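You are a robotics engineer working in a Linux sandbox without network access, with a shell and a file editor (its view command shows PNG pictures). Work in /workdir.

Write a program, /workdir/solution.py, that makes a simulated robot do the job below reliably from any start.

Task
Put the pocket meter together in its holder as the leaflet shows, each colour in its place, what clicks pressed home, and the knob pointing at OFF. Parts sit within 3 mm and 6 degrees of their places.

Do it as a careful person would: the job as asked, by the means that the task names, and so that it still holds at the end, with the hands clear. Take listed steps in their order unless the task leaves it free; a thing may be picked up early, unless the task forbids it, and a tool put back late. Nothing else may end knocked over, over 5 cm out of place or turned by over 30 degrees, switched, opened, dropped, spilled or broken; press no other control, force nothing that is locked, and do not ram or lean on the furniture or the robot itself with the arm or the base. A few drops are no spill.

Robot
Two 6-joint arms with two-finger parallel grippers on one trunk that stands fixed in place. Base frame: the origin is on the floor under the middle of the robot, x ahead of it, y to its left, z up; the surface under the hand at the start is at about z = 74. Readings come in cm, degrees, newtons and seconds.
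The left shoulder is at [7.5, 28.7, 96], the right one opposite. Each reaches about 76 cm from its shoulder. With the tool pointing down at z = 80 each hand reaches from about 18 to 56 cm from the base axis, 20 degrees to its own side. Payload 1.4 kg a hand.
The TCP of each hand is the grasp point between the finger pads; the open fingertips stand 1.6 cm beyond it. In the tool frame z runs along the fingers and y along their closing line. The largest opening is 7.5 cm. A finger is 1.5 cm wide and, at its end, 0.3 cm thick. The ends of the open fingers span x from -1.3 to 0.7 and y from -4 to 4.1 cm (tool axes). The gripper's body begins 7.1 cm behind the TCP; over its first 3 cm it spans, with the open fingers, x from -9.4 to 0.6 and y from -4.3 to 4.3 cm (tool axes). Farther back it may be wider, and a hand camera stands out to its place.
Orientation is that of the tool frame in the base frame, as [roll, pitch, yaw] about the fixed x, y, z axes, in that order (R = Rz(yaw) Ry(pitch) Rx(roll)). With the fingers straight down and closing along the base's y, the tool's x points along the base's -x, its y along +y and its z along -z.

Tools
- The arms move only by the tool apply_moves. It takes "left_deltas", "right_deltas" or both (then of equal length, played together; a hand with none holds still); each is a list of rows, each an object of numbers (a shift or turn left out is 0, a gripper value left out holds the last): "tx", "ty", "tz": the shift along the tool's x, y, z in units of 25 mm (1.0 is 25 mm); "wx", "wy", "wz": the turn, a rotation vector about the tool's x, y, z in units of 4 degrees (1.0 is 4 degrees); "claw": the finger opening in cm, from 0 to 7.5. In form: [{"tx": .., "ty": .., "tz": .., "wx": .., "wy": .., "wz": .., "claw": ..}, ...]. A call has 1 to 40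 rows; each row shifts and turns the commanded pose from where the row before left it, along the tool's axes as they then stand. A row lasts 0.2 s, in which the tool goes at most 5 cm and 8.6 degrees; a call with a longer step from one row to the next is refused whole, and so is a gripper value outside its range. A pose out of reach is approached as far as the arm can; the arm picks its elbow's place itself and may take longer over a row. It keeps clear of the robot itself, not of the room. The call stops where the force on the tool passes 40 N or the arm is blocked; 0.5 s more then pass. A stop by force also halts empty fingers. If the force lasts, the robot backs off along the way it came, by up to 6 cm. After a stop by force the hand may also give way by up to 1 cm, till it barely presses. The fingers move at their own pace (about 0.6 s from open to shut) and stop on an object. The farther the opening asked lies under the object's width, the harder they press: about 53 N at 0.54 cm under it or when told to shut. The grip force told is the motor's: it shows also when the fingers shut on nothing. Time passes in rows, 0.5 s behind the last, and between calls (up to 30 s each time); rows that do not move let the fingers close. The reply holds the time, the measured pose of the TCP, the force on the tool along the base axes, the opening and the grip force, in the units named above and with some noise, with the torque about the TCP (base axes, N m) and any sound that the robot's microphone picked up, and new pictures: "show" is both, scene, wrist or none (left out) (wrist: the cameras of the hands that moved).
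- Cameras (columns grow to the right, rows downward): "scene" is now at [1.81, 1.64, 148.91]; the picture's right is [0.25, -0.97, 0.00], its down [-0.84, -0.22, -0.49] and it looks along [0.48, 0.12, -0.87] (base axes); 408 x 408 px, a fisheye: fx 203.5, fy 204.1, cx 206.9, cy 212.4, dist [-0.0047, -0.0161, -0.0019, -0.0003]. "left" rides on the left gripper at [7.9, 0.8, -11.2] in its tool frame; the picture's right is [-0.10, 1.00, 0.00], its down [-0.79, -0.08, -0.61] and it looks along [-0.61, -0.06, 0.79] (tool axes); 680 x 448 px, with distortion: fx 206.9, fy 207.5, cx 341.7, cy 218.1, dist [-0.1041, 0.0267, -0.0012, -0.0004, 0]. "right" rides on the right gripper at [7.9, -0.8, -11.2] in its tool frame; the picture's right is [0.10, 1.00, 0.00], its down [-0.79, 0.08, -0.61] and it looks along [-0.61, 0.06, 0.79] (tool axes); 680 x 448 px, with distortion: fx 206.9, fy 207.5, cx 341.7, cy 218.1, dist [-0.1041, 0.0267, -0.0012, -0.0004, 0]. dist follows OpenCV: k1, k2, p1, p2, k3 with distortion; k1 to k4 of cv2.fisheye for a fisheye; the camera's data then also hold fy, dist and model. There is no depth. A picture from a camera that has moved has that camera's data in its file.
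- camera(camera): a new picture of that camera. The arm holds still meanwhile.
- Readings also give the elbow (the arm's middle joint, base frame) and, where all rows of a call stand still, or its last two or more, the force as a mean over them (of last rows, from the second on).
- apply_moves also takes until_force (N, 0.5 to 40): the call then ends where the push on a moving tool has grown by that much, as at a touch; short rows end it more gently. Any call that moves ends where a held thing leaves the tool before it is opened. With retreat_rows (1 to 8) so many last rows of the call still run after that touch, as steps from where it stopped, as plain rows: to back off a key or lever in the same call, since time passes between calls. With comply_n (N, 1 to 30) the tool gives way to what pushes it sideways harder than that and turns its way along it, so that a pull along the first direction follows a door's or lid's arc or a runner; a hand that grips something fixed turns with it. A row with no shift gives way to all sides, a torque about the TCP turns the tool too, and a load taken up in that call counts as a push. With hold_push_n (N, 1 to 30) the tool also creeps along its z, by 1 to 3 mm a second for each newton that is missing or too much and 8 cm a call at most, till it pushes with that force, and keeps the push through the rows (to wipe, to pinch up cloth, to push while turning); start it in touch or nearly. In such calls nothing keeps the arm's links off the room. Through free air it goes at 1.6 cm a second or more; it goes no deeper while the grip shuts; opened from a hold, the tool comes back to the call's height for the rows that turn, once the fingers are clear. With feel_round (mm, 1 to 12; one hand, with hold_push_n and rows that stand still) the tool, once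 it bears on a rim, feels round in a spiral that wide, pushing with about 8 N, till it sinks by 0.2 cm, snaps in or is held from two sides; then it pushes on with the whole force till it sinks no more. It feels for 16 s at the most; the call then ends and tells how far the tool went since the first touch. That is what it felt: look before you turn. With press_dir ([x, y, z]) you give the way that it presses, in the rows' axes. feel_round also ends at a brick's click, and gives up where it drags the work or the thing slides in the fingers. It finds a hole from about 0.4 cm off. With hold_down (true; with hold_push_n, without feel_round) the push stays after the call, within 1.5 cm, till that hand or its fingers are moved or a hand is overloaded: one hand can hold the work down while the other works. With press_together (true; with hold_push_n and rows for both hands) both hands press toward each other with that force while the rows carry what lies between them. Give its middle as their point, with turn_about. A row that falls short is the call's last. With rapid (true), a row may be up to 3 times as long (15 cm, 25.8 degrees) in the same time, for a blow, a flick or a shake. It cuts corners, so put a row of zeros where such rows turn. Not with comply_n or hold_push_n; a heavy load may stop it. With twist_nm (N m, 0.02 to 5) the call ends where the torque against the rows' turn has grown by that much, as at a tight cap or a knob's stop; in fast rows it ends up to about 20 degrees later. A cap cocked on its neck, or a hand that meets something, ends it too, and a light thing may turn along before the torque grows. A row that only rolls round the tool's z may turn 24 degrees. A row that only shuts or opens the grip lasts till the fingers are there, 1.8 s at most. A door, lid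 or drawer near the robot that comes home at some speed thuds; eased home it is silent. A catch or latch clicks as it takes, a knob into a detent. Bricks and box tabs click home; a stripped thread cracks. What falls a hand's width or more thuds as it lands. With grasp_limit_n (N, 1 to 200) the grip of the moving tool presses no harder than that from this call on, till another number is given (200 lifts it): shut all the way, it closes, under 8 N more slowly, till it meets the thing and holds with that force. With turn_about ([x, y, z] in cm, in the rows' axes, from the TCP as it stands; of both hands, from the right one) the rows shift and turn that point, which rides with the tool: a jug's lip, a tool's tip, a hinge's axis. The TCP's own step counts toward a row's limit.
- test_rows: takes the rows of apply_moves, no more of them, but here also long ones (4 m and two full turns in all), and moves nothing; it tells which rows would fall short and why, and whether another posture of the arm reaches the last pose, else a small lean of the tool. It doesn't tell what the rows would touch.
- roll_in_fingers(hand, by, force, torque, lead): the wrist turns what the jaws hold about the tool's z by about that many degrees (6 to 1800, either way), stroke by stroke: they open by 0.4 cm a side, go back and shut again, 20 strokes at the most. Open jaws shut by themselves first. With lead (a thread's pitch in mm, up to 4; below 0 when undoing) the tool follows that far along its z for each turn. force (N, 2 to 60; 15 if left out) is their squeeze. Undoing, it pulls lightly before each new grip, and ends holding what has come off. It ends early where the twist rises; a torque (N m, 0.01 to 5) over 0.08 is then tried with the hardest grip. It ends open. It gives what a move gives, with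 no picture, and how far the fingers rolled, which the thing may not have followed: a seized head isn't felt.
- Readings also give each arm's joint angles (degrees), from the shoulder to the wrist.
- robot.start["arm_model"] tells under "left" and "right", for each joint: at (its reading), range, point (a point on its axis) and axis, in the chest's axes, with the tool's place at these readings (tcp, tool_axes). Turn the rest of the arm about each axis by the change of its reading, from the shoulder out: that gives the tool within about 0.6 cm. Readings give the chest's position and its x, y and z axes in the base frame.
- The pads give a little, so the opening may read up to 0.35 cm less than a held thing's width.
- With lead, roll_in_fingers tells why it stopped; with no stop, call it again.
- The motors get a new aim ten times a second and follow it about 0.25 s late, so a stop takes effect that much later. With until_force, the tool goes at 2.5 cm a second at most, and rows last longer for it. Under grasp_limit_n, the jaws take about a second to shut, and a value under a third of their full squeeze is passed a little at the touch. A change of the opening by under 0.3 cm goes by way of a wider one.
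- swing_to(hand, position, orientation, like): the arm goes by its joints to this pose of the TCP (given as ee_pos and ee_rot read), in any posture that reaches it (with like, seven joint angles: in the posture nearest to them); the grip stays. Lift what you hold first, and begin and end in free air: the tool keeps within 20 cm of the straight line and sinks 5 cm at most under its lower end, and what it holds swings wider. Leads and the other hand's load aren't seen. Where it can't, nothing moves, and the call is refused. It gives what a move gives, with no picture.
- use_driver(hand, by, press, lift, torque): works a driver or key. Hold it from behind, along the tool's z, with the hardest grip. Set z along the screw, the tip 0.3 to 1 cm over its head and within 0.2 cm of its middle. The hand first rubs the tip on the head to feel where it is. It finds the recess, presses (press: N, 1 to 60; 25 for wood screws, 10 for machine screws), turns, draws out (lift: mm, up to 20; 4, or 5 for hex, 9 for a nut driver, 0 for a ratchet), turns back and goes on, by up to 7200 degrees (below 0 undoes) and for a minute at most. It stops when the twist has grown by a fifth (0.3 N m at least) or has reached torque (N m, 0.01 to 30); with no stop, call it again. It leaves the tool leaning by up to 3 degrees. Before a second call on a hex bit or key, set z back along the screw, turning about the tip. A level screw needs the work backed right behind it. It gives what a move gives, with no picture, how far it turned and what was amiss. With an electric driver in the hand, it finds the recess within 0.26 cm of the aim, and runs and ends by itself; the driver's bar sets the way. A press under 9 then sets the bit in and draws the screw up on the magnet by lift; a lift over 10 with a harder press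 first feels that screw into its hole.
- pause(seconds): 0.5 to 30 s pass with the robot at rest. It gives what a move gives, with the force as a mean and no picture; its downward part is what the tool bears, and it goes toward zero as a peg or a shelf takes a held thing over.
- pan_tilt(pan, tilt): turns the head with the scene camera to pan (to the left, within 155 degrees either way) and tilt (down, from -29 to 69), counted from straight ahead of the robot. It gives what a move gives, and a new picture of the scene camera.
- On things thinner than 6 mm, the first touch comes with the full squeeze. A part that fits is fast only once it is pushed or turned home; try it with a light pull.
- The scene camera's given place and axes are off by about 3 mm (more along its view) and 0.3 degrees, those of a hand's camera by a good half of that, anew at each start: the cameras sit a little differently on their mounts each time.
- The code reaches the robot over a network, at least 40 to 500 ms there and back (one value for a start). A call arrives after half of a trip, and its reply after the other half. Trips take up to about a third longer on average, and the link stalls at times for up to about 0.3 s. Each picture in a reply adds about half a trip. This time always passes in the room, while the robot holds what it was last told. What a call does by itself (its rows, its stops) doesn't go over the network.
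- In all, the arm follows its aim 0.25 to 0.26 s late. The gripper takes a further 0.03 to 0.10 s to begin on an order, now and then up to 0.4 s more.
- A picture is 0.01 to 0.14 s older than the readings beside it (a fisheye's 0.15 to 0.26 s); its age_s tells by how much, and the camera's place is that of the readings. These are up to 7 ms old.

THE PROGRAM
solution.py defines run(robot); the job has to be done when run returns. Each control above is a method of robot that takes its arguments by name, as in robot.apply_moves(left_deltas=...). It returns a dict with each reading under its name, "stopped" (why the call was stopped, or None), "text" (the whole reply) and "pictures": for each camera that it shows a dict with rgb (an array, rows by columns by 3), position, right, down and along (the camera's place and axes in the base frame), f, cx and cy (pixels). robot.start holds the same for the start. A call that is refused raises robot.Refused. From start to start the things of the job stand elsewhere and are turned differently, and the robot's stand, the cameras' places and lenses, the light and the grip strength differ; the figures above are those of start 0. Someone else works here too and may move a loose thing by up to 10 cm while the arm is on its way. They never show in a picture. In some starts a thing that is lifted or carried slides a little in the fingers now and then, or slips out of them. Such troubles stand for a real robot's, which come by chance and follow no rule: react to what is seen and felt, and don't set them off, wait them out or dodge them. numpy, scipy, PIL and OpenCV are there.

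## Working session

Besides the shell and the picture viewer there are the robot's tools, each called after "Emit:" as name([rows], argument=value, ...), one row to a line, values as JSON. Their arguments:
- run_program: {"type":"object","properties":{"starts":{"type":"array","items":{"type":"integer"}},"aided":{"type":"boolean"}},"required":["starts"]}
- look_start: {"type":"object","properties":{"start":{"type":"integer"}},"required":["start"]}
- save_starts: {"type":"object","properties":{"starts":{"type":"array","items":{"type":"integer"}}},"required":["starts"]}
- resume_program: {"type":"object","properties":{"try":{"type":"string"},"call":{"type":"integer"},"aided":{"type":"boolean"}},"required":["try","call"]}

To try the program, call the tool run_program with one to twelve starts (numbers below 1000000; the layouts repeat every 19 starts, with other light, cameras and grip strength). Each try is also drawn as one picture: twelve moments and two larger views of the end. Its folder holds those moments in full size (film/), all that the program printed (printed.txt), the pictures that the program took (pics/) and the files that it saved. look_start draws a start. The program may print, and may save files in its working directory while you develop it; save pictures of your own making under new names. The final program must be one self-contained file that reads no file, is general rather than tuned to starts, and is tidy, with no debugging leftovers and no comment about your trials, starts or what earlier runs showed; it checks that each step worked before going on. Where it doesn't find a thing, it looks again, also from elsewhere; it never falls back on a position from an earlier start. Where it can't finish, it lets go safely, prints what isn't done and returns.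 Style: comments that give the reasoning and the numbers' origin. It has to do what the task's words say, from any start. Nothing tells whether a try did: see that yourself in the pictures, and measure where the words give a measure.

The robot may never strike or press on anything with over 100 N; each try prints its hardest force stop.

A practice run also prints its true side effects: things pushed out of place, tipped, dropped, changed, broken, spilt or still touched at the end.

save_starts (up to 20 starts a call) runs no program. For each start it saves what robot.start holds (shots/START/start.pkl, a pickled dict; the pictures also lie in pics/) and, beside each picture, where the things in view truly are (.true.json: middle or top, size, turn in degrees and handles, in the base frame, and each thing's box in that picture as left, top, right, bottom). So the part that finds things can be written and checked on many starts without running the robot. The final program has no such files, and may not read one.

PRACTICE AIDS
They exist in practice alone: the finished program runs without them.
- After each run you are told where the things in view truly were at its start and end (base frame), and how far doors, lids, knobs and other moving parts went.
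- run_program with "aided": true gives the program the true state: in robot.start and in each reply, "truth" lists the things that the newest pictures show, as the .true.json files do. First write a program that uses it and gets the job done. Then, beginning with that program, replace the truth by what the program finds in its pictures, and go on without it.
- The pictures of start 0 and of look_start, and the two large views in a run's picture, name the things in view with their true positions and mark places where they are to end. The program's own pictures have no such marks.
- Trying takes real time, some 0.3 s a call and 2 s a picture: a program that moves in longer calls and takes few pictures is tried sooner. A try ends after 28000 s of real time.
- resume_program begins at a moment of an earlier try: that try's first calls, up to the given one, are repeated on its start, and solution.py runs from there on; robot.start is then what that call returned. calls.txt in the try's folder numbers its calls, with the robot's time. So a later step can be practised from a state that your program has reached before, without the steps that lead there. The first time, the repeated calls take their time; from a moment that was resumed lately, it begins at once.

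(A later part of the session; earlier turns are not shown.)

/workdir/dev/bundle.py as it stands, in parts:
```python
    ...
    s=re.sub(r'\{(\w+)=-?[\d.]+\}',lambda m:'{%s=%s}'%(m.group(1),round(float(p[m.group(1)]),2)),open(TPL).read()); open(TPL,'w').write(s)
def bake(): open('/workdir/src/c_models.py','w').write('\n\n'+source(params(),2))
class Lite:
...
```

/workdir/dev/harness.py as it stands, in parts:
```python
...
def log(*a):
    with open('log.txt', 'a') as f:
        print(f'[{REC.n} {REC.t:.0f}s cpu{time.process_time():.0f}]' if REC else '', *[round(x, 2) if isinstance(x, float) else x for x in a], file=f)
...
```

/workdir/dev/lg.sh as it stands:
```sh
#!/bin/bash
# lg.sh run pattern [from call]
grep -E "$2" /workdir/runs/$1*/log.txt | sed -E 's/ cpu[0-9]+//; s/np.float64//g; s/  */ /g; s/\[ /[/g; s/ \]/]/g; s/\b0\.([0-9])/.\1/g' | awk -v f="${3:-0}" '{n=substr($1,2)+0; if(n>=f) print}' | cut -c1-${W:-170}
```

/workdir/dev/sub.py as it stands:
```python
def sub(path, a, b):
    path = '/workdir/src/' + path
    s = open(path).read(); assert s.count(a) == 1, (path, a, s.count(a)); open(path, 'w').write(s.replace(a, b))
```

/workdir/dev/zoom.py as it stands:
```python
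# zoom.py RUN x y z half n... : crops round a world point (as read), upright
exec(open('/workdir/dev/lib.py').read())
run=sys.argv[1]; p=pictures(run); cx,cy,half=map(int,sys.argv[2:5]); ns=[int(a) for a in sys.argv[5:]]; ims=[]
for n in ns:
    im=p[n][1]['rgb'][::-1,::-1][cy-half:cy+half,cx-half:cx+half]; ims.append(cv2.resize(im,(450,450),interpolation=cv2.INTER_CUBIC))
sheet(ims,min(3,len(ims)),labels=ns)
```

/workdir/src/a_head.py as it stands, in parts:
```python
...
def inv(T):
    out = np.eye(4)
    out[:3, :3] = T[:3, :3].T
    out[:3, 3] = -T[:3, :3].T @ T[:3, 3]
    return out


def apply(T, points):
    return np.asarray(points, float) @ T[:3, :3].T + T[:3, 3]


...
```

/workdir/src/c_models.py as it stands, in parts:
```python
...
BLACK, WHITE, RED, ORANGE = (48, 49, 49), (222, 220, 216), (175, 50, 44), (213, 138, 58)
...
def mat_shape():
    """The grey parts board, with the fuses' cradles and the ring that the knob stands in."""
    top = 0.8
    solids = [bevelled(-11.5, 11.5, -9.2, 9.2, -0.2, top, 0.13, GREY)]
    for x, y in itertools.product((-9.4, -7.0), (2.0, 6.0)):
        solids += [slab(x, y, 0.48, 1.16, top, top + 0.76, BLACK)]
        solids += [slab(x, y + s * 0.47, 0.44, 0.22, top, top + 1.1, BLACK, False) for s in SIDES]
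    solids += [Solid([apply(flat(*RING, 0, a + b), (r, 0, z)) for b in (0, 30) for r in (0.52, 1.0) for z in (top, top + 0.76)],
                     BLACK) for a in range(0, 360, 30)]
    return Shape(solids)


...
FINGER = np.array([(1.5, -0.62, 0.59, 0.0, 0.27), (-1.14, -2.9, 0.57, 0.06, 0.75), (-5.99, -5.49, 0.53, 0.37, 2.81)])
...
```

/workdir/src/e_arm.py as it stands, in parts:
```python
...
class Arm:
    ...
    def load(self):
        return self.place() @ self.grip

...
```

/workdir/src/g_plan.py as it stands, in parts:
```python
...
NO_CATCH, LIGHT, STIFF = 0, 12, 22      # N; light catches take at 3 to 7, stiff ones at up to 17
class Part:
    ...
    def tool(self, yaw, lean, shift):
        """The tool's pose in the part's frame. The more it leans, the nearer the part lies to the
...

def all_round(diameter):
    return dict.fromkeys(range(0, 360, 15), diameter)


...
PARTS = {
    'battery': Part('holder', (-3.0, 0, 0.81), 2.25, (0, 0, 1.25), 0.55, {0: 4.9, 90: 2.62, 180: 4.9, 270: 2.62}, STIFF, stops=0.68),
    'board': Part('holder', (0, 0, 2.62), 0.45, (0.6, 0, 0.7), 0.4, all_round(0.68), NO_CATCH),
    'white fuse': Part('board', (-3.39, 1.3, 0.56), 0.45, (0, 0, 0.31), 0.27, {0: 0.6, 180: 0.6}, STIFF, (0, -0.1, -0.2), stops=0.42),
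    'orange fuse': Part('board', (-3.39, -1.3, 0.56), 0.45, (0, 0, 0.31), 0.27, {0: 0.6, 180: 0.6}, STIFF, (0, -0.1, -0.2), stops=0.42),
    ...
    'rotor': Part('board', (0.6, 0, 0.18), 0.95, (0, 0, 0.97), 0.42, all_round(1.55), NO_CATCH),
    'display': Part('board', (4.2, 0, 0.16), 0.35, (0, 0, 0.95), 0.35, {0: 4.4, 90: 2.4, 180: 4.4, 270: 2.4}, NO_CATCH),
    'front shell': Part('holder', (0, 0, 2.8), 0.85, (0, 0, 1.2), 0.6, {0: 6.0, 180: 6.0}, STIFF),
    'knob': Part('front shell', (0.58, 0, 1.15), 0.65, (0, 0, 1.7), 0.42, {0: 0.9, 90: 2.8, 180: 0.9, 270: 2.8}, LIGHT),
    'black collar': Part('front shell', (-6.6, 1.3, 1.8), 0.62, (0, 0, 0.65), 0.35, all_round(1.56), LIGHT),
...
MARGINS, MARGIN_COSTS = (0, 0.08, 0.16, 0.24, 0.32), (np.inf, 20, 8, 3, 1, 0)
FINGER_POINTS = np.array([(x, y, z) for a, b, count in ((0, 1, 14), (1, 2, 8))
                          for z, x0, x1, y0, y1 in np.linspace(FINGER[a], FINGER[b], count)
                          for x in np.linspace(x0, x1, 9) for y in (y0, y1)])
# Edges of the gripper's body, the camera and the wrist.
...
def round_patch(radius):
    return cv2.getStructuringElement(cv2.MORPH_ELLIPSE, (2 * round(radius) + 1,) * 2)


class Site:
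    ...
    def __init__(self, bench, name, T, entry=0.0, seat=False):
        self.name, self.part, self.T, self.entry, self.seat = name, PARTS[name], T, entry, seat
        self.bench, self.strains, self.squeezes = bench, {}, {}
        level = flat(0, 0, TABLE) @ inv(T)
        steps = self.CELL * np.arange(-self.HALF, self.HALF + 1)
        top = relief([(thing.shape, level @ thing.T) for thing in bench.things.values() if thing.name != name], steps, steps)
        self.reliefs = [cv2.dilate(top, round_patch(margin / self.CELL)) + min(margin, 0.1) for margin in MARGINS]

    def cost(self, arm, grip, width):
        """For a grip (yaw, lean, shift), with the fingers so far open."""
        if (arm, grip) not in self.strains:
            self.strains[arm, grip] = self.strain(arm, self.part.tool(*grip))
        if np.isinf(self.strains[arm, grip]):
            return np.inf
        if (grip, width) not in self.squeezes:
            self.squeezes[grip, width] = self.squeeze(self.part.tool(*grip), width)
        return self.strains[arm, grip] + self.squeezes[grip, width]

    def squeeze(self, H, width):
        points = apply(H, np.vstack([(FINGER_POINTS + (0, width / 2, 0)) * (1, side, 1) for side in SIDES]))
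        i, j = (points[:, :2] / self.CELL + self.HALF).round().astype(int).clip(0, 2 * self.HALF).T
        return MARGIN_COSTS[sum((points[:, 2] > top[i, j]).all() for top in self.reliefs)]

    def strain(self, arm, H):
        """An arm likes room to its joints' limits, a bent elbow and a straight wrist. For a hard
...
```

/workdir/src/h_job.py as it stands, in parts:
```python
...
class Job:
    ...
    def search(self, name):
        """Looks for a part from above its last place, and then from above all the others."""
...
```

```bash
cd /workdir; python dev/odd.py 028 | cut -c1-300; W=200 dev/lg.sh 028_start166 'PLAN|INTERR|EXTRA|STOPPED|shut|down|trimmed|look|find|review' 88 | head -40
```

```text
== 162
   battery@38 l8 find50:orange fuse nothing in(4.5) p7(2.7) h4.5 p12(1.1) p17(-4.4)* <NOT SEATED battery>
   battery@68 l8 p7(-0.0) p12(-0.7) p17(-3.1) p3(-1.1) p17(-3.8) p3(-1.6) p17(-3.9) p22(-8.8)
   white fuse@116 r24 in(0.8) p7(-3.5)* find140:orange fuse merit .54 score .86 68 [42.11 -8.29 75.53]
== 163
   white button@131 r30 find135:white button nothing in(-2.0)*
   black button@153 r24 SLID165:.59>.75[-.04 -.01 -.06 -.05 -.1 .04] in(-2.2)*
   rotor@178 r16 in(-1.9) h-0.5 find204:display merit .27 score .48 188 [51.03 -25.26 75.57] find206:display merit .29 score .48 147 [50.97 -25.03 75.56] find208:display merit .4 score .58 197 [51.2 -25.07 75.78]
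   display@208 r24 
   display@210 r24 SLID220:.19>.64[-.28 -.02 -.59 .99 -18.94 3.52] SLID222:.43>.52[-.23 -.02 .61 .07 4.79 .24] SLID236:.38>.56[-.04 .01 -.1 -.26 .21 -2.49] find268:front shell merit .52 score .2 272 [53.44 19.23 74.79] <INTERRUPTED display a pose was out of reach> SLID299:.37>.48[.08 .01 -.33 .04 -1
   display@444 r30 
   display@446 r30 find450:display nothing <STOPPED stopped in row 6 (right hand): the force on the tool passed it> <INTERRUPTED display stopped in row 6 (right hand): the force on the to>
   display@458 r30 
   display@460 r30 <STOPPED stopped in row 10 (right hand): the force on the tool passed i> <INTERRUPTED display stopped in row 10 (right hand): the force on the t>
   display@463 r30 <STOPPED stopped in row 8 (right hand): the force on the tool passed it> <INTERRUPTED display stopped in row 8 (right hand): the force on the to>
   display@466 r30 <STOPPED stopped in row 7 (right hand): the force on the tool passed it> <INTERRUPTED display stopped in row 7 (right hand): the force on the to>
   display@469 r30 <STOPPED stopped in row 7 (right hand): the force on the tool passed it> <INTERRUPTED display stopped in row 7 (right hand): the force on the to>
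   display@472 r30 <STOPPED stopped in row 7 (right hand): the force on the tool passed it> <INTERRUPTED display stopped in row 7 (right hand): the force on the to>
   display@475 r30 <STOPPED stopped in row 6 (right hand): the force on the tool passed it> <INTERRUPTED display stopped in row 6 (right hand): the force on the to>
   display@478 r30 <STOPPED stopped in row 5 (right hand): the force on the tool passed it> <INTERRUPTED display stopped in row 5 (right hand): the force on the to>
== 164
   white button@124 r24 find128:white button nothing in(-3.0)*
   front shell@227 l8 find232:front shell merit .45 score .91 499 [37.65 25.87 74.84]
== 166
   orange fuse@83 l-12 find87:front shell nothing
   orange fuse@90 l-12 
   orange fuse@99 l-12 
   orange fuse@106 l-12 
   orange fuse@113 l-12 
   orange fuse@120 l-12 
[88 215s] down [-.06 .08 0. .28 .16 .04]
[88 215s] trimmed [-.06 .08 0. .28 .16 .04]
[89 216s] shut 1.19 .6 21.2
[90 217s] PLAN orange fuse True ('left', (14.8), 'yaw', 3, 0, 'lean', -12, 1.0, -.2, array([40.4, 7. , 77.2]))
[92 227s] look left doubt 2.06 score .78 off [.05 .01 -.01 -0. -.17 .11] {'display': (.34, 17)}
[94 230s] look left doubt 2.11 score .81 off [.03 -.06 -.02 .16 .03 -.1] {'holder': (.23, 12), 'orange fuse': (.54, 112)}
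[95 233s] down [-.02 .03 -.11 .08 .02 -.25]
[97 236s] trimmed [-.02 .02 -.08 .02 .01 -.34]
[98 237s] shut 1.19 .6 22.4
[99 238s] PLAN orange fuse True ('left', (16.8), 'yaw', 3, 0, 'lean', -12, 1.0, -.2, array([40.4, 7. , 77.2]))
[101 246s] look left doubt 2.09 score .79 off [.03 -.01 0. -.02 -.04 .22] {'display': (.53, 17)}
[103 249s] look left doubt 2.12 score .84 off [.02 -.07 -.03 .21 .01 .02] {'orange fuse': (.54, 112)}
[104 252s] down [-.08 -.01 .02 -.07 0. -.25]
[104 252s] trimmed [-.08 -.01 .02 -.07 0. -.25]
[105 254s] shut 1.21 .6 21.4
[106 255s] PLAN orange fuse True ('left', (14.8), 'yaw', 3, 0, 'lean', -12, 1.0, -.2, array([40.4, 7. , 77.2]))
[108 262s] look left doubt 2.07 score .78 off [.02 -.06 -.01 -.03 -.04 .21] {'display': (.55, 12)}
[110 265s] look left doubt 2.06 score .87 off [.01 .02 .02 .11 .2 -.1] {'holder': (.51, 17), 'orange fuse': (.54, 110)}
[111 269s] down [-.06 -.07 .02 -.1 .16 -.07]
[111 269s] trimmed [-.06 -.07 .02 -.1 .16 -.07]
[112 270s] shut 1.2 .6 23.3
[113 271s] PLAN orange fuse True ('left', (14.8), 'yaw', 3, 0, 'lean', -12, 1.0, -.2, array([40.4, 7. , 77.2]))
[115 280s] look left doubt 2.01 score .76 off [.06 -.01 -.04 .05 -.16 .15] {}
[117 283s] look left doubt 2.08 score .84 off [.01 -.02 -.01 .11 .01 -.1] {'orange fuse': (.49, 113)}
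[117 283s] review orange fuse .49 .51 [.02 -.01 -0. 0. -.01 -1.74]
[118 286s] down [-.08 -.02 .06 .06 .1 -.01]
[118 286s] trimmed [-.08 -.02 .06 .06 .1 -.01]
[119 287s] shut 1.21 .6 21.7
[120 288s] PLAN orange fuse True ('left', (14.8), 'yaw', 3, 0, 'lean', -12, 1.0, -.2, array([40.4, 7. , 77.2]))
[122 296s] look left doubt 2.13 score .8 off [.01 -.02 -0. -.02 -.05 .16] {'display': (.43, 14)}
[124 299s] look left doubt 2.09 score .78 off [.01 -.04 -.01 .19 .01 -.08] {'holder': (.33, 13)}
[125 302s] down [-.17 .04 -.09 .2 .2 -.04]
[129 309s] trimmed [-.03 .08 -.1 .41 -.25 -.1]
[130 310s] shut 1.18 .6 23.8
```

```bash
cd /workdir; export OMP_NUM_THREADS=1 OPENBLAS_NUM_THREADS=1; UPTO=89 python dev/replay.py 026_x 2>/dev/null; UPTO=89 python dev/replay.py 028_start166 'PLAN|find .*fuse|shut|trimmed' 0 2>&1 | tail -12; python - <<'EOF'
exec(open('/workdir/dev/lib.py').read())
o=pickle.load(open('/tmp/looks_028_start166.pkl','rb'))
for n in sorted(o):
    t=o[n]['things']
    if 'orange fuse' in t and (n<20 or n>55): print(n,o[n]['side'],apply(inv(t['mat'][0]),t['orange fuse'][0][:3,3]).round(2), 'white fuse' in t and apply(inv(t['mat'][0]),t['white fuse'][0][:3,3]).round(2), t['mat'][0][:3,3].round(2))
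EOF
python dev/zoom.py 028_start166 340 275 45 87 94 103
```

```text
21  trimmed [-.051 -.064 -.054 .106 .198 -.109]
22  shut 2.56 2.62 22.1
40 PLAN board True ('left', np.float64(.1), 'yaw', 345, 330, 'lean', 8, 1.0, 0, array([43.8, 8.3, 76.6]))
47  trimmed [ .126 .028 .014 -.048 -.046 .196]
48  shut .78 .68 36.4
61 PLAN white fuse True ('left', np.float64(14.7), 'yaw', 2, 0, 'lean', -12, 1.0, -.2, array([4.4, 9.7, 77.2]))
67  trimmed [ .057 -.107 .053 -.25 .334 .244]
68  shut .56 .6 26.8
83 PLAN orange fuse True ('left', np.float64(16.8), 'yaw', 3, 0, 'lean', -12, 1.0, -.2, array([4.4, 7. , 77.2]))
88  trimmed [-.058 .076 .002 .283 .157 .039]
AssertionError((89, 'apply_moves', 'apply_moves'))
028_start166 31
14 right [-8.23  6.01  1.55] [-8.2   2.03  1.55] [34.33 -7.91 74.  ]
16 right [-8.23  6.02  1.55] [-8.21  2.03  1.55] [34.33 -7.91 74.  ]
18 right [-8.22  6.03  1.55] [-8.21  2.04  1.55] [34.33 -7.92 74.  ]
56 left [-8.17  6.02  1.56] [-8.15  2.03  1.56] [34.27 -7.92 74.  ]
58 left [-8.16  6.03  1.56] [-8.14  2.03  1.56] [34.26 -7.92 74.  ]
61 left [-8.17  6.01  1.55] [-8.15  2.02  1.56] [34.27 -7.92 74.  ]
63 left [-8.2   5.98  1.56] [-8.18  1.99  1.56] [34.28 -7.92 74.  ]
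65 left [-8.2   6.01  1.56] [-8.17  2.01  1.56] [34.29 -7.93 74.  ]
69 left [-8.2   6.03  1.56] False [34.29 -7.94 73.99]
72 left [-8.21  6.01  1.57] False [34.3  -7.94 73.99]
74 left [-8.21  6.01  1.57] False [34.29 -7.94 73.99]
77 left [-8.21  6.01  1.58] False [34.29 -7.94 73.99]
83 left [-8.22  5.99  1.58] [ 6.85 17.29  3.23] [34.3  -7.94 73.99]
85 left [-8.22  6.    1.58] [ 6.85 17.29  3.23] [34.3  -7.95 73.99]
87 left [-8.21  6.    1.58] [ 6.85 17.29  3.23] [34.3  -7.94 73.99]
```

View /tmp/a.png

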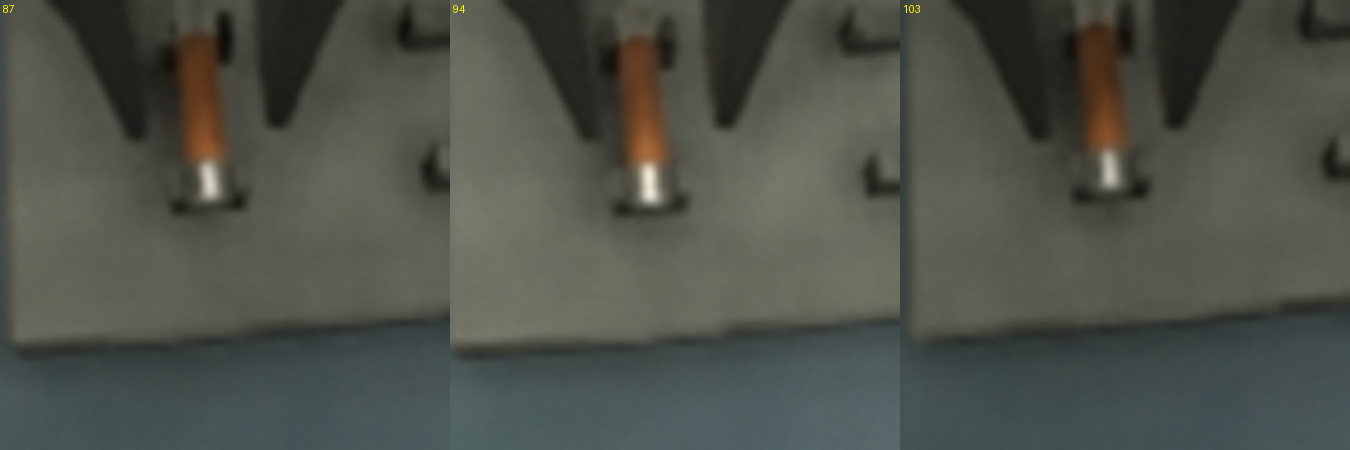

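```bash
cd /workdir; python - <<'EOF'
import glob,re
rows=[]
for d in sorted(glob.glob('runs/0[12]*_start*')):
    if int(d[5:8])<17: continue
    try: L=open(d+'/log.txt').read().splitlines()
    except: continue
    e=None
    for l in L:
        m=re.search(r"PLAN (.*?) (True|False).*'yaw', (\d+), (\d+), 'lean', (-?\d+), ([\d.]+), (-?[\d.]+)",l)
        if m:
            e=dict(run=d[6:8]+'/'+d.split('start')[1],lean=int(m[5]),shift=float(m[7]),yaw=m[3]+'>'+m[4],ev=[]) if 'fuse' in m[1] else None
            if e: rows.append(e)
        if not e: continue
        m=re.search(r"trimmed \[(.*?)\]",l)
        if m: v=m[1].split(); e['d']=f'{v[0]},{v[2]}'
        m=re.search(r"shut (\S+)",l)
        if m: e['w']=m[1]
        m=re.search(r"grip slip \[(.*?)\] fit \[(.*?)\]",l)
        if m: e['fit']=m[1].split()[0]+','+m[2].split()[0]
        m=re.search(r"\] +(in|press\d+) \[(.*?)\].* (True|False)",l)
        if m: e['ev'].append(f"{m[1].replace('press','p')}"+'*'*(m[3]=='True'))
import collections
G=collections.defaultdict(list)
for e in rows:
    if 'w' in e: G[e['lean'],e['shift']].append(e)
for k in sorted(G):
    print(k,' | '.join((f"{e['run']} {e['d']} " if k[0]<=0 or float(e['w'])>.8 else '')+('W'+e['w'] if float(e['w'])>.8 else ''.join(e['ev'][-1:])+'(%d)'%len(e['ev'])) for e in G[k]).replace('0.','.'))
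EOF
```

```text
(-18, -0.24) 20/128 .07,-.04 W1.2 | 20/128 -.1,-.02 W1.16 | 20/128 .06,-.05 W1.18 | 20/128 -.11,-.03 W1.19 | 20/128 -.03,.01 W1.17 | 20/128 -.05,.02 W1.17
(-12, -0.2) 23/128 .01,-.07 W1.18 | 28/166 .06,.05 p17*(4) | 28/166 -.06,. W1.19 | 28/166 -.02,-.08 W1.19 | 28/166 -.08,.02 W1.21 | 28/166 -.06,.02 W1.2 | 28/166 -.08,.06 W1.21 | 28/166 -.03,-.1 W1.18
(-12, -0.12) 17/33 .09,.02 in(25) | 18/23 -.02,-.07 in(18) | 18/23 .07,.04 W1.17 | 18/23 -.03,.21 in(13) | 18/23 -.17,.11 p12(19) | 19/23 -.04,-.03 p22(7) | 19/23 -.05,-.06 p22(5)
(0, -0.1) 23/128 -.07,. p17*(8) | 23/128 -.04,.01 p17*(8) | 24/137 .04,-.05 p22(9) | 24/137 -.08,.02 p12*(3) | 26/154 .01,.06 p12*(3) | 26/154 .02,-.01 p12*(3) | 28/164 .03,.02 p7*(2)
(8, -0.12) p12*(3) | p7*(2) | p7*(2) | p7*(1)
(8, -0.1) in(8) | p12*(3) | p7*(2) | p12*(3) | p12*(3) | p7*(2) | p7*(2) | p7*(2) | p12*(3) | p7*(2) | p22(9) | p7*(2) | p7*(2) | p7*(2) | p7*(2) | p12*(3) | p7*(2) | p7*(2) | p12*(3) | p17*(6) | p7*(2) | p7*(2) | p7*(2) | p7*(2) | p7*(2)
(8, 0.0) p7*(2)
(16, -0.12) p12*(3) | p12(13) | p12*(3) | p22(5) | p12*(3) | 20/131 -.16,-.07 W1.17 | p12*(3)
(16, 0.0) p7*(1)
(24, -0.1) in(8) | 22/122 -.1,-.09 W1.18 | 22/122 -.05,-.03 W1.17 | p7*(1) | p22(10) | p7*(2) | p12*(3)
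(24, 0.0) in(8)
(30, -0.36) p22(4)
(30, -0.1) in(8)
```

```bash
cd /workdir; export OMP_NUM_THREADS=1 OPENBLAS_NUM_THREADS=1; W=190 dev/lg.sh 028_start163 'display|shut|down|trimmed|grip|load| in |height' 0 | grep -v 'look' | awk '{n=substr($1,2)+0; if(n<17||(n>=200&&n<260)) print}' | head -50; python dev/zoom.py 028_start163 340 280 70 206 208 210 214 217 220 2>&1 | tail -1; ls runs/028_start163/pics | head -0
```

```text
[16 49s] find display merit .29 score .6 184 [51.14 -25.11 75.39] 13.65 16.16 [[.29, .43], [.28, .18], [.27, .12], [.26, .35], [.26, .23]]
[202 388s] SNAP display call 202
[204 392s] find display merit .27 score .48 188 [51.03 -25.26 75.57] -174.91 .01 [[.31, .41], [.28, .3], [.27, .2], [.27, .48], [.27, .09]]
[206 398s] find display merit .29 score .48 147 [50.97 -25.03 75.56] 10.82 .03 [[.29, .48], [.26, .36], [.25, .29], [.24, .27], [.22, .11]]
[208 404s] find display merit .4 score .58 197 [51.2 -25.07 75.78] 11.92 5.8 [[.4, .43], [.36, .33], [.34, .17], [.31, .33], [.3, .11]]
[208 404s] PLAN display True ('right', (2.0), 'yaw', 12, 0, 'lean', 24, 1.0, 0, array([53.2, -1.3, 76.8]))
[210 412s] review display .13 .71 [-.27 -.12 -.27 11.71 15.96 -2.41]
[210 412s] PLAN display True ('right', (2.1), 'yaw', 10, 0, 'lean', 24, 1.0, 0, array([53.2, -1.3, 76.8]))
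[215 421s] down [-.06 0. -.02 -.15 .34 -.12]
[215 421s] trimmed [-.06 0. -.02 -.15 .34 -.12]
[216 422s] shut 4.3 4.4 21.1
[217 422s] grip slip [-.04 -0. -.01 -0. -.33 -0.] fit [.03 .01 -0. .07 -.3 .2] dz [-0. 0. .03 -.12 -.29 -.46]
[220 429s] load .19 [0. 0. 0. .1 -.02 .26] .64 [-.28 -.02 -.59 .99 -18.94 3.52] SLID
[222 434s] load .43 [-.01 0. -0. -0. .16 -0.] .52 [-.23 -.02 .61 .07 4.79 .24] SLID
[224 437s] load .49 [-0. 0. 0. .01 0. .14] .49 [-.01 0. .01 .05 -.13 .25] 
[226 440s] load .5 [-.01 0. -0. .01 0. -0.] .49 [-0. .01 -.01 .04 -.19 .01] 
[228 443s] load .52 [-.01 0. -0. -.02 .16 -.19] .53 [.05 -.01 -.06 -.33 1.16 -.64] 
[230 449s] load .44 [-0. -0. 0. -.05 .07 -.15] .43 [.01 -0. .01 -.25 .65 -.42] 
[232 452s] load .49 [-.02 0. -0. -.01 .12 -.37] .48 [.01 .01 -.03 -.01 .7 -.91] 
[236 461s] load .38 [-.02 0. -0. -.01 .17 .04] .56 [-.04 .01 -.1 -.26 .21 -2.49] SLID
[252 506s] load .56 [-.01 0. 0. -0. .01 -0.] .57 [-.02 0. .02 .01 -.07 .06] 
```

```bash
cd /workdir; export OMP_NUM_THREADS=1 OPENBLAS_NUM_THREADS=1; python dev/zoom.py 028_start163 340 280 65 210 212 217 220 222 228 2>&1 | tail -1
```

```text
(no output)
```

View /tmp/a.png

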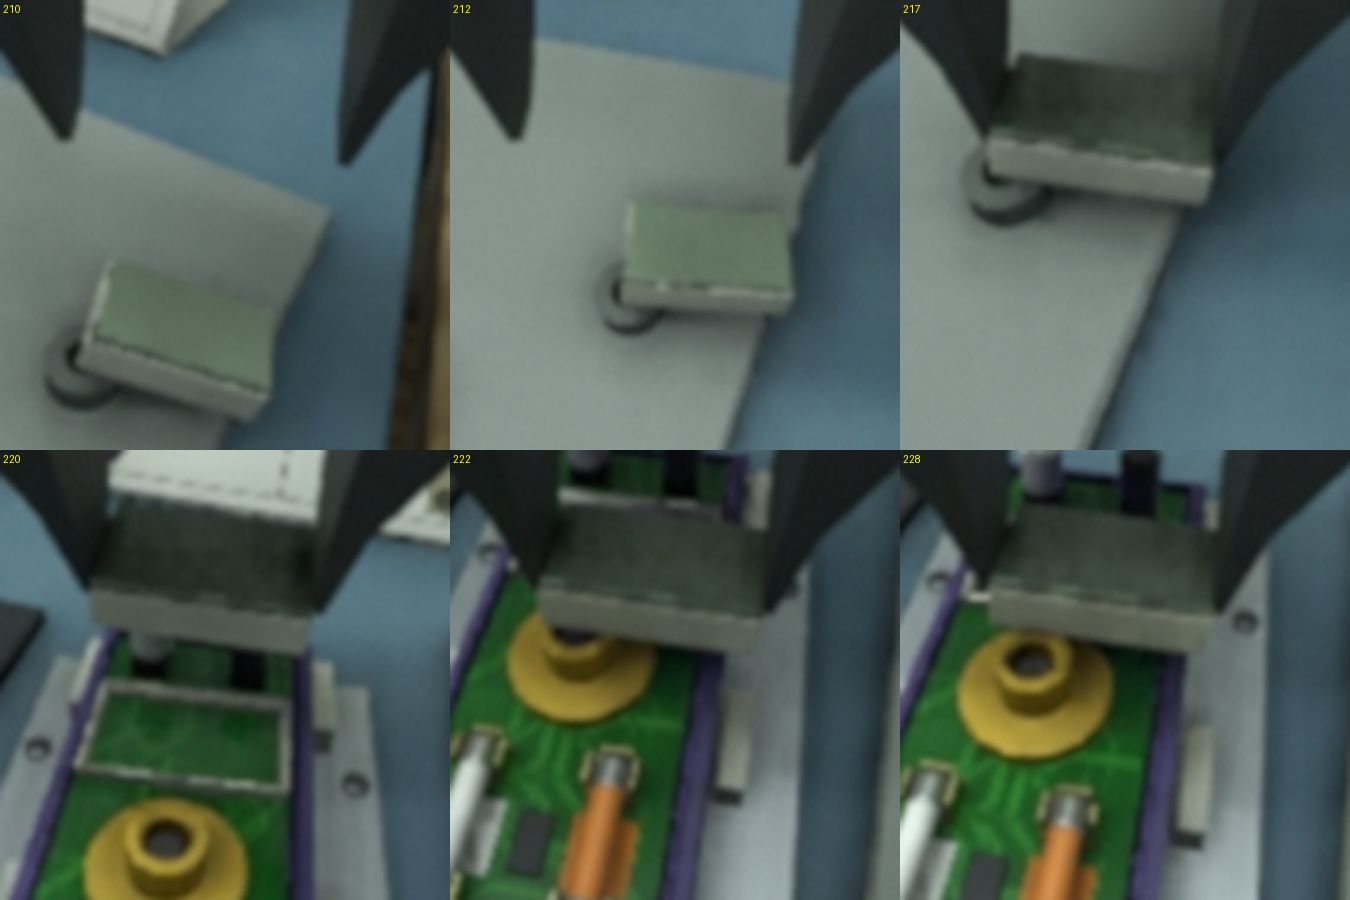

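```bash
cd /workdir; export OMP_NUM_THREADS=1 OPENBLAS_NUM_THREADS=1; W=150 dev/lg.sh 028_start163 'follow|trim|look|BACK|INTERR|PLAN|EXTRA' 219 | sed -E 's/ sag .*//' | head -40; W=150 dev/lg.sh 028_start163 'BACK|INTERR|PLAN|EXTRA| in |SEAT' 219 | head -20
```

```text
[219 429s] follow right 15 step [30.46 4.54 -19.37 1.18 22.03 36.1] miss [-.13 -.45 -.13 -.08 .03 -.1]
[220 429s] look right doubt 3.74 score .75 off [.11 -.23 -.16 -.36 .19 0.] {}
[221 434s] follow right 10 step [-3.11 20.75 -32.12 26.14 -10.15 -4.37] miss [-.05 4.53 -5.38 3.86 .26 -.06]
[222 434s] look right doubt 3.72 score .68 off [-0. -.1 -.04 -.08 -.07 .01] {}
[223 437s] follow right 4 step [.83 3.42 -5.35 .61 2.23 .4] miss [.13 2.94 -4.04 .81 .43 0.]
[224 437s] look right doubt 1.2 score .68 off [.19 -.08 .14 .16 -.16 -.09] {}
[225 440s] follow right 3 step [.32 3.1 -4.09 .91 .49 0.] miss [.21 1.17 -1. -.89 .19 .1]
[226 440s] look right doubt 1.32 score .69 off [.36 .18 .14 .1 -.25 -.12] {}
[227 443s] follow right 3 step [.22 1.33 -1.08 -.7 0. 0.] miss [.25 5.08 -8.05 4.42 .09 0.]
[228 443s] look right doubt 1.9 score .24 off [-.21 -.36 -.16 .17 .24 -.63] {'holder': (.23, 225), 'tray': (.05, 98), 'front shell': (.08, 281), 'knob
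[228 443s] look right doubt 1.9 score .68 off [-.51 -.32 -.29 -.32 .35 0.] {'battery': (.09, 23)}
[229 449s] follow right 3 step [.22 4.91 -8.25 4.17 .24 .17] miss [.02 3.67 -5.24 3.32 -.27 .06]
[230 449s] look right doubt 1.26 score .7 off [.19 .09 .03 .03 -.09 .1] {'battery': (.21, 22), 'board': (.55, 316), 'white button': (.55, 57)}
[231 452s] follow right 3 step [0. 3.71 -5.34 3.43 -.19 .33] miss [0. 1.01 -2.38 1.47 -.09 -.07]
[232 452s] look right doubt 1.36 score .66 off [.07 .03 -.03 -.14 .2 -.08] {'battery': (.29, 18), 'board': (.55, 335), 'white button': (.43, 73)}
[233 455s] follow right 3 step [0. .56 -2.41 1.85 0. 0.] miss [0. 2.38 -2.78 3.09 -.1 -0.]
[234 455s] look right doubt 1.18 score .12 off [.08 -.31 .2 -.09 -.03 -.1] {'holder': (.14, 184), 'mat': (.28, 176), 'tray': (.09, 93), 'front shell':
[234 455s] look right doubt 1.18 score .37 off [-.92 -.51 -1.14 -.43 -.11 .17] {'holder': (.26, 344), 'mat': (.38, 236), 'tray': (.03, 99), 'front she
[235 461s] follow right 4 step [0. 2.78 -2.78 2.45 0. .25] miss [0. .41 -5.46 1.65 -.01 .05]
[236 461s] look right doubt 1.71 score .06 off [.12 -.05 -.07 .03 -.04 .07] {'holder': (.04, 276), 'mat': (.05, 211), 'tray': (.06, 79), 'front shell'
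[236 461s] look right doubt 1.71 score .65 off [1.31 .8 1.65 2. -2.93 .08] {'battery': (.3, 15), 'board': (.55, 339), 'white button': (.36, 75)}
[237 467s] follow right 4 step [0. 1.38 -3.66 2.26 .45 2.61] miss [0. 3.77 -4.76 4.67 -.13 -.2]
[238 467s] look right doubt 1.37 score .08 off [-.03 .02 -.1 -.02 -.02 -0.] {'holder': (.09, 188), 'mat': (.06, 160), 'tray': (.04, 91), 'front shell'
[238 467s] look right doubt 1.37 score .06 off [-.07 -.11 -.05 -.05 .03 .04] {'holder': (.11, 206), 'mat': (.03, 167), 'tray': (.05, 88), 'front shell
[239 472s] follow right 4 step [0. 3.41 -4.18 4.29 0. -.2] miss [0. 4.33 -5.43 5.18 -.04 -.19]
[240 472s] look right doubt 1.77 score .06 off [.02 -.07 -.11 .11 -.02 .06] {'holder': (.06, 190), 'mat': (.05, 155), 'tray': (.2, 92), 'front shell':
[240 472s] look right doubt 1.77 score .05 off [-.44 -.01 -.83 .21 .09 .18] {'holder': (.09, 314), 'mat': (.03, 246), 'tray': (.08, 101), 'front shell
[241 478s] follow right 4 step [0. 4.22 -5.32 5.06 -.17 -.2] miss [0. 2.08 -1.62 2.31 -.14 -0.]
[242 478s] look right doubt 2.21 score .09 off [.15 .1 -.13 -.09 .15 -.3] {'holder': (.15, 193), 'mat': (.06, 166), 'tray': (.05, 91), 'front shell': 
[242 478s] look right doubt 2.21 score .16 off [-2.45 -.6 -.08 .59 1.22 0.] {'holder': (.1, 345), 'tray': (.06, 105), 'front shell': (.06, 363), 'knob
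[243 483s] follow right 4 step [0. 2.4 -2.14 2.65 0. 0.] miss [0. 2.78 -2.94 2.86 -0. -0.]
[244 483s] look right doubt 2.46 score .08 off [.1 .1 -.17 -.2 .15 -.06] {'holder': (.12, 197), 'mat': (.07, 169), 'tray': (.04, 90), 'front shell': (
[244 483s] look right doubt 2.46 score .09 off [-2.58 -.25 -.5 -.2 1.41 .77] {'holder': (.08, 346), 'mat': (.16, 240), 'tray': (.04, 100), 'front shel
[245 489s] follow right 4 step [0. 2.73 -2.87 2.81 0. 0.] miss [0. 4.86 -6.43 5.45 -.01 -0.]
[246 489s] look right doubt 2.76 score .07 off [-.05 -.07 -.02 .36 .01 .17] {'holder': (.1, 197), 'mat': (.06, 159), 'tray': (.24, 91), 'front shell':
[246 489s] look right doubt 2.76 score .08 off [-3.12 -.42 -.49 .06 1.88 .99] {'holder': (.05, 345), 'mat': (.17, 257), 'tray': (.06, 104), 'front she
[247 494s] follow right 4 step [0. -.72 3.96 -3.52 0. 0.] miss [0. -.42 1.76 -1.91 .01 -.1]
[248 494s] look right doubt 2.98 score .06 off [-.11 -.07 -.13 -.01 .08 .4] {'holder': (.06, 195), 'mat': (.06, 162), 'tray': (.05, 90), 'front shell'
[248 494s] look right doubt 2.98 score .18 off [-2.29 -.61 .29 1.68 .66 .92] {'holder': (.22, 309), 'mat': (.43, 227), 'tray': (.06, 106), 'front shel
[249 500s] follow right 4 step [0. 4.72 -8.32 6.62 0. 0.] miss [0. 2.05 -.95 3.03 -.02 .1]
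[293 609s] EXTRA {'right hand out of reach, approached as far as the arm can': "row 2 (row 2: the arm can't take that pose from this posture; short by
[293 609s] INTERRUPTED display a pose was out of reach
[381 795s] BACK display
[398 833s] STOPPED stopped in row 6 (right hand): the force on the tool passed its limit at 40 N (the readings are from after the stop); the commanded
[398 833s] EXTRA {'stopped in row 6 (right hand)': 'the force on the tool passed its limit at 40 N (the readings are from after the stop); the command
[398 833s] INTERRUPTED display stopped in row 6 (right hand): the force on the tool passed its limit at 40 N (the readings are from after the stop); t
[441 948s] in [-.95 -.13 -1.49 .23 5.92 -.35] [3.6, -1.4, 25.7] 4.39 False
[444 952s] PLAN display True ('right', (3.2), 'yaw', 10, 359, 'lean', 30, 1.0, 0, array([53.2, -1.3, 76.9]))
[446 959s] PLAN display True ('right', (3.2), 'yaw', 11, 359, 'lean', 30, 1.0, 0, array([53.2, -1.3, 76.9]))
[458 993s] STOPPED stopped in row 6 (right hand): the force on the tool passed its limit at 40 N (the readings are from after the stop); the commanded
[458 993s] EXTRA {'stopped in row 6 (right hand)': 'the force on the tool passed its limit at 40 N (the readings are from after the stop); the command
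[458 993s] INTERRUPTED display stopped in row 6 (right hand): the force on the tool passed its limit at 40 N (the readings are from after the stop); t
[458 993s] PLAN display True ('right', (3.2), 'yaw', 11, 359, 'lean', 30, 1.0, 0, array([53.2, -1.3, 76.9]))
[460 998s] PLAN display True ('right', (3.0), 'yaw', 6, 359, 'lean', 30, 1.0, 0, array([53.2, -1.3, 76.9]))
[463 1011s] STOPPED stopped in row 10 (right hand): the force on the tool passed its limit at 48 N (the readings are from after the stop); the command
[463 1011s] EXTRA {'stopped in row 10 (right hand)': 'the force on the tool passed its limit at 48 N (the readings are from after the stop); the comma
[463 1011s] INTERRUPTED display stopped in row 10 (right hand): the force on the tool passed its limit at 48 N (the readings are from after the stop);
[463 1011s] PLAN display True ('right', (3.0), 'yaw', 6, 359, 'lean', 30, 1.0, 0, array([53.2, -1.3, 76.9]))
[466 1020s] STOPPED stopped in row 8 (right hand): the force on the tool passed its limit at 46 N (the readings are from after the stop); the commande
[466 1020s] EXTRA {'stopped in row 8 (right hand)': 'the force on the tool passed its limit at 46 N (the readings are from after the stop); the comman
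```

```bash
cd /workdir; export OMP_NUM_THREADS=1 OPENBLAS_NUM_THREADS=1; python - <<'EOF'
import json,glob
for st in range(19):
    seen={}
    for c in ('scene','left','right'):
        for x in json.load(open(f'/workdir/shots/{st}/pics/000_{c}.true.json'))['things']: seen[x['name']]=x
    if st==11: print(seen['display block'])
    nom={'display block':75.5,'switch rotor':75.5,'block battery':75.6,'white button':75.5,'black button':75.5,'black socket collar':75.3,'red socket collar':75.3,'range knob':75.9}
    print(st,[(k,v['centre'][2]) for k,v in seen.items() if k in nom and abs(v['centre'][2]-nom[k])>.12],end='; ')
EOF
cat dev/looks.py | head -30; UPTO=221 python dev/replay.py 028_start163 'xxx' | tail -1
```

```text
0 []; 1 []; 2 [('display block', 76.1)]; 3 []; 4 []; 5 []; 6 []; 7 []; 8 []; 9 []; 10 []; {'name': 'display block', 'centre': [50.9, -25.8, 76.0], 'size': [4.4, 2.4, 1.4], 'yaw': 103.0, 'tilt': 14, 'foot_top_z': [74.8, 77.3], 'box': [307, 196, 332, 213]}
11 [('display block', 76.0)]; 12 []; 13 []; 14 []; 15 []; 16 []; 17 []; 18 []; exec(open('/workdir/dev/lib.py').read())
_L={}
def looks(run):
    if run not in _L: _L[run]=pickle.load(open(f'/tmp/looks_{run}.pkl','rb'))
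    return _L[run]
def scene(run,n):
    L=looks(run)[n]; v=View(dict(L['pic'],rgb=L['rgb'])); v.T=L['T']; tool=v.T@inv(L['mount'])
    b=Bench(); b.things={k:Thing(k,T) for k,(T,s) in L['things'].items()}
    class A: pass
    a=A(); a.mount=L["mount"]; a.width=L["width"]; a.grip=L['grip']; a.held=L['held'] and Thing(L['held'],np.eye(4))
    v.riders=[(s,inv(a.mount)@T) for s,T in hand_bodies(L['width'])+([(a.held.shape,a.grip)] if a.held else [])]
    return v,b,a,tool
def held_view(run,n,half=42,sc=5,grip=None):
    v,b,a,tool=scene(run,n); T=tool@(a.grip if grip is None else grip); c=v.project(apply(T,a.held.shape.middle)).astype(int)
    crop=(c[0]-half,c[1]-half,c[0]+half,c[1]+half)
    bodies=[(a.held.shape,T)]+v.riding()[:3]+bodies_of(b.but())
    return overlay(v,bodies,[0,1,2],crop,sc)
028_start163 75
```

```bash
cd /workdir; export OMP_NUM_THREADS=1 OPENBLAS_NUM_THREADS=1; W=170 dev/lg.sh 028_start162 'SEAT|press|shut|grip|PLAN|EXTRA' 55 | head -22; grep -h "SEAT battery" runs/02[4-8]*/log.txt | sed -E 's/ cpu[0-9]+//; s/  */ /g; s/\b0\./\./g' | cut -d']' -f2- | head -20; python dev/zoom.py 028_start162 340 285 60 68 88 2>&1 | tail -1
```

```text
[61 145s] press7 [-.12 -.08 .27 -.01 .69 .11] [-1.2, 1.5, 9.8] 2.59 False
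[63 147s] press12 [-.17 -.09 .11 .16 .83 .17] [-.2, .8, 14.3] 2.59 False
[64 149s] EXTRA {'heard': 'snap'}
[64 149s] press17 [-.2 -.06 -.44 .26 .97 .18] [-1.4, .0, 17.7] 2.59 True
[68 154s] SEAT battery True .71 157 [-.03 -.04 .05 .04 0. -.53] .82 [-.03 .11 .29 -1.08 1.05 -.81]
[68 154s] NOT SEATED battery
[68 154s] PLAN battery True ('left', (1.5), 'yaw', 269, 269, 'lean', 8, 1.0, 0, array([45.5, 3.5, 75.1]))
[78 169s] shut 2.56 2.62 22.0
[79 169s] grip slip [-.05 0. .07 -0. -.2 0.] fit [-.01 .01 .01 .06 -.3 .23] dz [-.03 -0. -.04 -.24 .4 -.23]
[80 171s] press7 [-.17 .13 -0. 2.47 1.77 -1.] [-1.4, 1.6, 10.2] 2.56 False
[81 173s] press12 [-.18 .14 -.07 2.48 1.8 -1.1] [.4, -.6, 14.7] 2.56 False
[82 175s] press17 [-.24 .15 -.31 2.49 1.96 -1.1] [-1.2, .6, 18.0] 2.59 False
[84 178s] press3 [.19 .23 -.11 2.64 1.01 -.95] [-10.7, 3.2, 3.8] 2.58 False
[85 179s] press17 [-.13 .21 -.38 2.45 1.78 -.99] [-2.1, .8, 17.6] 2.58 False
[87 182s] press3 [-.49 .21 -.16 2.65 2.35 -.99] [7.0, -1.0, 6.3] 2.58 False
[88 184s] press17 [-.35 .14 -.39 2.53 2.08 -.98] [-.9, 1.7, 17.2] 2.58 False
[89 186s] press22 [-.34 .15 -.88 2.63 2.13 -1.08] [-1.1, .9, 21.7] 2.59 False
[93 191s] SEAT battery False .75 145 [-.07 -.03 .05 .02 -.06 -.54] .76 [-.09 .04 .15 .3 .94 -1.04]
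[93 191s] PLAN board True ('left', (.2), 'yaw', 345, 330, 'lean', 16, 1.0, 0, array([48.5, 3.4, 76.6]))
[102 208s] shut .73 .68 44.1
[103 208s] grip slip [.15 -0. .06 0. .14 -0.] fit [-.02 .01 -.01 -.18 -.4 -.01] dz [.02 0. .01 .1 -.38 .1]
[116 230s] SEAT board False .63 525 [.02 .05 .04 -.22 -.09 -.1] .63 [-0. .07 .08 -.17 .09 -.15]
 SEAT battery True .87 141 [-.02 -.01 .03 .01 -.01 -.08] .87 [-.03 .01 .08 -.7 .28 -.05]
 SEAT battery True .81 152 [-.02 . .02 -. -.01 .23] .87 [ . .04 .13 -2.73 -.43 .5 ]
 SEAT battery True .84 140 [-.03 -.03 .04 .04 -.02 .21] .83 [-.05 -.03 .02 2.15 .56 -.18]
 SEAT battery True .83 159 [-.01 -.11 .07 .27 -.01 .6 ] .87 [-.02 .02 .19 5.33 .32 .73]
 SEAT battery True .89 120 [ .05 .02 .03 -.16 .11 .4 ] .91 [ .05 .01 .03 -.36 .66 .78]
 SEAT battery True .81 167 [ . .02 -.01 -.16 -. .68] .83 [-.02 .03 -.04 -.69 .83 .6 ]
 SEAT battery True .87 139 [-.03 . .02 .01 -.01 .17] .86 [-.03 .03 .06 -.27 .21 .19]
 SEAT battery True .75 152 [-. -.06 .09 .05 .08 .33] .77 [-.04 .05 .22 .17 1.7 -.08]
 SEAT battery True .61 168 [-. .03 .03 -.05 .02 .56] .63 [-.03 -.02 .09 -.63 1.23 .94]
 SEAT battery True .56 147 [-.02 -.01 .02 .1 -.01 -.12] .6 [-.03 -.06 .08 .43 .76 -.2 ]
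 SEAT battery True .8 158 [-.01 . .02 .01 .08 -.14] .82 [-.04 .07 .13 -.74 1.67 -.52]
 SEAT battery True .85 142 [-.03 -. .03 .01 .01 -. ] .82 [-.04 .06 .11 .48 .97 -.32]
 SEAT battery True .85 150 [-.01 -.03 .05 .03 .06 .04] .87 [-.03 .01 .09 .85 1.05 -.22]
 SEAT battery True .71 157 [-.03 -.04 .05 .04 . -.53] .82 [-.03 .11 .29 -1.08 1.05 -.81]
 SEAT battery False .75 145 [-.07 -.03 .05 .02 -.06 -.54] .76 [-.09 .04 .15 .3 .94 -1.04]
 SEAT battery True .64 123 [ .02 .03 .05 -.04 .04 .94] .67 [ .05 -.1 .16 -.45 .28 1.21]
 SEAT battery True .75 168 [-. -.01 -.01 -.12 .03 -.06] .76 [-.01 -.04 .02 -.71 .63 .16]
 SEAT battery True .83 153 [ .01 .01 .01 -.1 .01 .52] .83 [ .02 -.05 .07 -.5 .08 .6 ]
KeyError: 88
```

```bash
cd /workdir; export OMP_NUM_THREADS=1 OPENBLAS_NUM_THREADS=1; cat > /tmp/ed.py <<'EOF'
exec(open('dev/sub.py').read())
# 1 fingers and cradle
sub('c_models.py', "0.44, 0.22, top, top + 1.1, BLACK, False)", "0.44, 0.22, top, top + 1.17, BLACK, False)")
sub('g_plan.py', '''FINGER_POINTS = np.array([(x, y, z) for a, b, count in ((0, 1, 14), (1, 2, 8))
                          for z, x0, x1, y0, y1 in np.linspace(FINGER[a], FINGER[b], count)
                          for x in np.linspace(x0, x1, 9) for y in (y0, y1)])''',
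'''# The fingers look 1.2 cm wide at their rounded ends, but touch things as if they were 1.4.
FINGER_POINTS = np.array([(x, y, z) for a, b, count in ((0, 1, 14), (1, 2, 8))
                          for z, x0, x1, y0, y1 in np.linspace(FINGER[a], FINGER[b], count)
                          for x in np.linspace(x0 - 0.08, x1 + 0.1, 9) for y in (y0, y1)])''')
sub('g_plan.py', '''        self.reliefs = [cv2.dilate(top, round_patch(margin / self.CELL)) + min(margin, 0.1) for margin in MARGINS]
''', '''        # The fingertips may touch what the part lies on; from all else they keep a margin.
        self.reliefs = [cv2.dilate(np.where(top > 0.1, top + min(margin, 0.1), top - 0.1), round_patch(margin / self.CELL))
                        for margin in MARGINS]
''')
s=open('src/g_plan.py').read()
s=s.replace("{0: 0.6, 180: 0.6}, STIFF, (0, -0.1, -0.2)","both_ways(0.6, 3.2), STIFF, (0, -0.07, -0.14)")
s=s.replace("{0: 4.9, 90: 2.62, 180: 4.9, 270: 2.62}","both_ways(4.9, 2.62)").replace("{0: 4.4, 90: 2.4, 180: 4.4, 270: 2.4}","both_ways(4.4, 2.4)").replace("{0: 0.9, 90: 2.8, 180: 0.9, 270: 2.8}","both_ways(0.9, 2.8)")
s=s.replace('''def all_round(diameter):''','''def both_ways(wide, long):
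    return {0: wide, 90: long, 180: wide, 270: long}


def all_round(diameter):''')
open('src/g_plan.py','w').write(s)
sub('g_plan.py', '''        self.bench, self.strains, self.squeezes = bench, {}, {}
''', '''        self.bench, self.strains, self.squeezes, self.shunned = bench, {}, {}, []
''')
sub('g_plan.py', '''        """For a grip (yaw, lean, shift), with the fingers so far open."""
        if (arm, grip) not in self.strains:
            self.strains[arm, grip] = self.strain(arm, self.part.tool(*grip))
        if np.isinf(self.strains[arm, grip]):
            return np.inf
        if (grip, width) not in self.squeezes:
            self.squeezes[grip, width] = self.squeeze(self.part.tool(*grip), width)
        return self.strains[arm, grip] + self.squeezes[grip, width]
''', '''        """For a grip (yaw, lean, shift), with the fingers shut on the part and opened to a width."""
        if (arm, grip) not in self.strains:
            self.strains[arm, grip] = self.strain(arm, self.part.tool(*grip)) + 8 * self.shunned.count(grip[:2])
        if np.isinf(self.strains[arm, grip]):
            return np.inf
        widths = (self.part.widths[grip[0]] if grip[0] in self.part.widths else width, width)
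        for width in widths:
            if (grip, width) not in self.squeezes:
                self.squeezes[grip, width] = self.squeeze(self.part.tool(*grip), width)
        return self.strains[arm, grip] + max(self.squeezes[grip, width] for width in widths)
''')
EOF
python /tmp/ed.py; sed -n '/^class Plan/,/^def resting/p' src/g_plan.py
```

```text
class Plan:
    """The cheapest way for one arm to take a part at one site and to put it down at another,
    where it lies turned against them by `turns`. H is the tool's pose in the part's frame.
    final: the goal is the part's seat; entered: it is in there already and only wants pressing."""
    final = entered = False

    def __init__(self, arms, source, target, turns=(0, 0)):
        part, self.cost, self.source, self.target = source.part, np.inf, source, target
        for arm, lean, shift in itertools.product(arms, LEANS, part.shifts):
            # At about 12 degrees of lean the wrist stands right over the fingertips.
            own = ((lean - 12) / 12) ** 2 + 3 * abs(shift)
            for yaw, width in part.widths.items():
                taking, spare = min((price + source.cost(arm, ((yaw + turns[0]) % 360, lean, shift), width + spare), spare)
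                                    for spare, price in ((1.0, 0), (0.7, 1), (0.4, 4)))
                if own + taking >= self.cost:
                    continue
                putting, spin = min((target.cost(arm, ((yaw + turns[1] + spin) % 360, lean, shift), width + 0.2), spin)
                                    for spin in symmetries(source.name))
                if own + taking + putting < self.cost:
                    self.cost, self.arm, self.H = own + taking + putting, arm, part.tool(yaw, lean, shift)
                    self.spin, self.grip = flat(0, 0, 0, turns[1] + spin), ((yaw + turns[1] + spin) % 360, lean, shift)
                    self.goal, self.first_grip = target.T @ self.spin, ((yaw + turns[0]) % 360, lean, shift)
                    self.width, self.opening = width, width + spare
                    self.info = (arm.side, round(self.cost, 1), 'yaw', round(yaw_of(source.T) + yaw) % 360, round(yaw_of(self.goal) + yaw) % 360, 'lean', lean, spare, shift, self.goal[:3, 3].round(1))  #DBG

    def turn_back(self):
        """Makes the place where the part was taken its goal."""
        self.final, self.target, self.grip, self.goal = False, self.source, self.first_grip, self.source.T


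def resting_places(bench, name):
```

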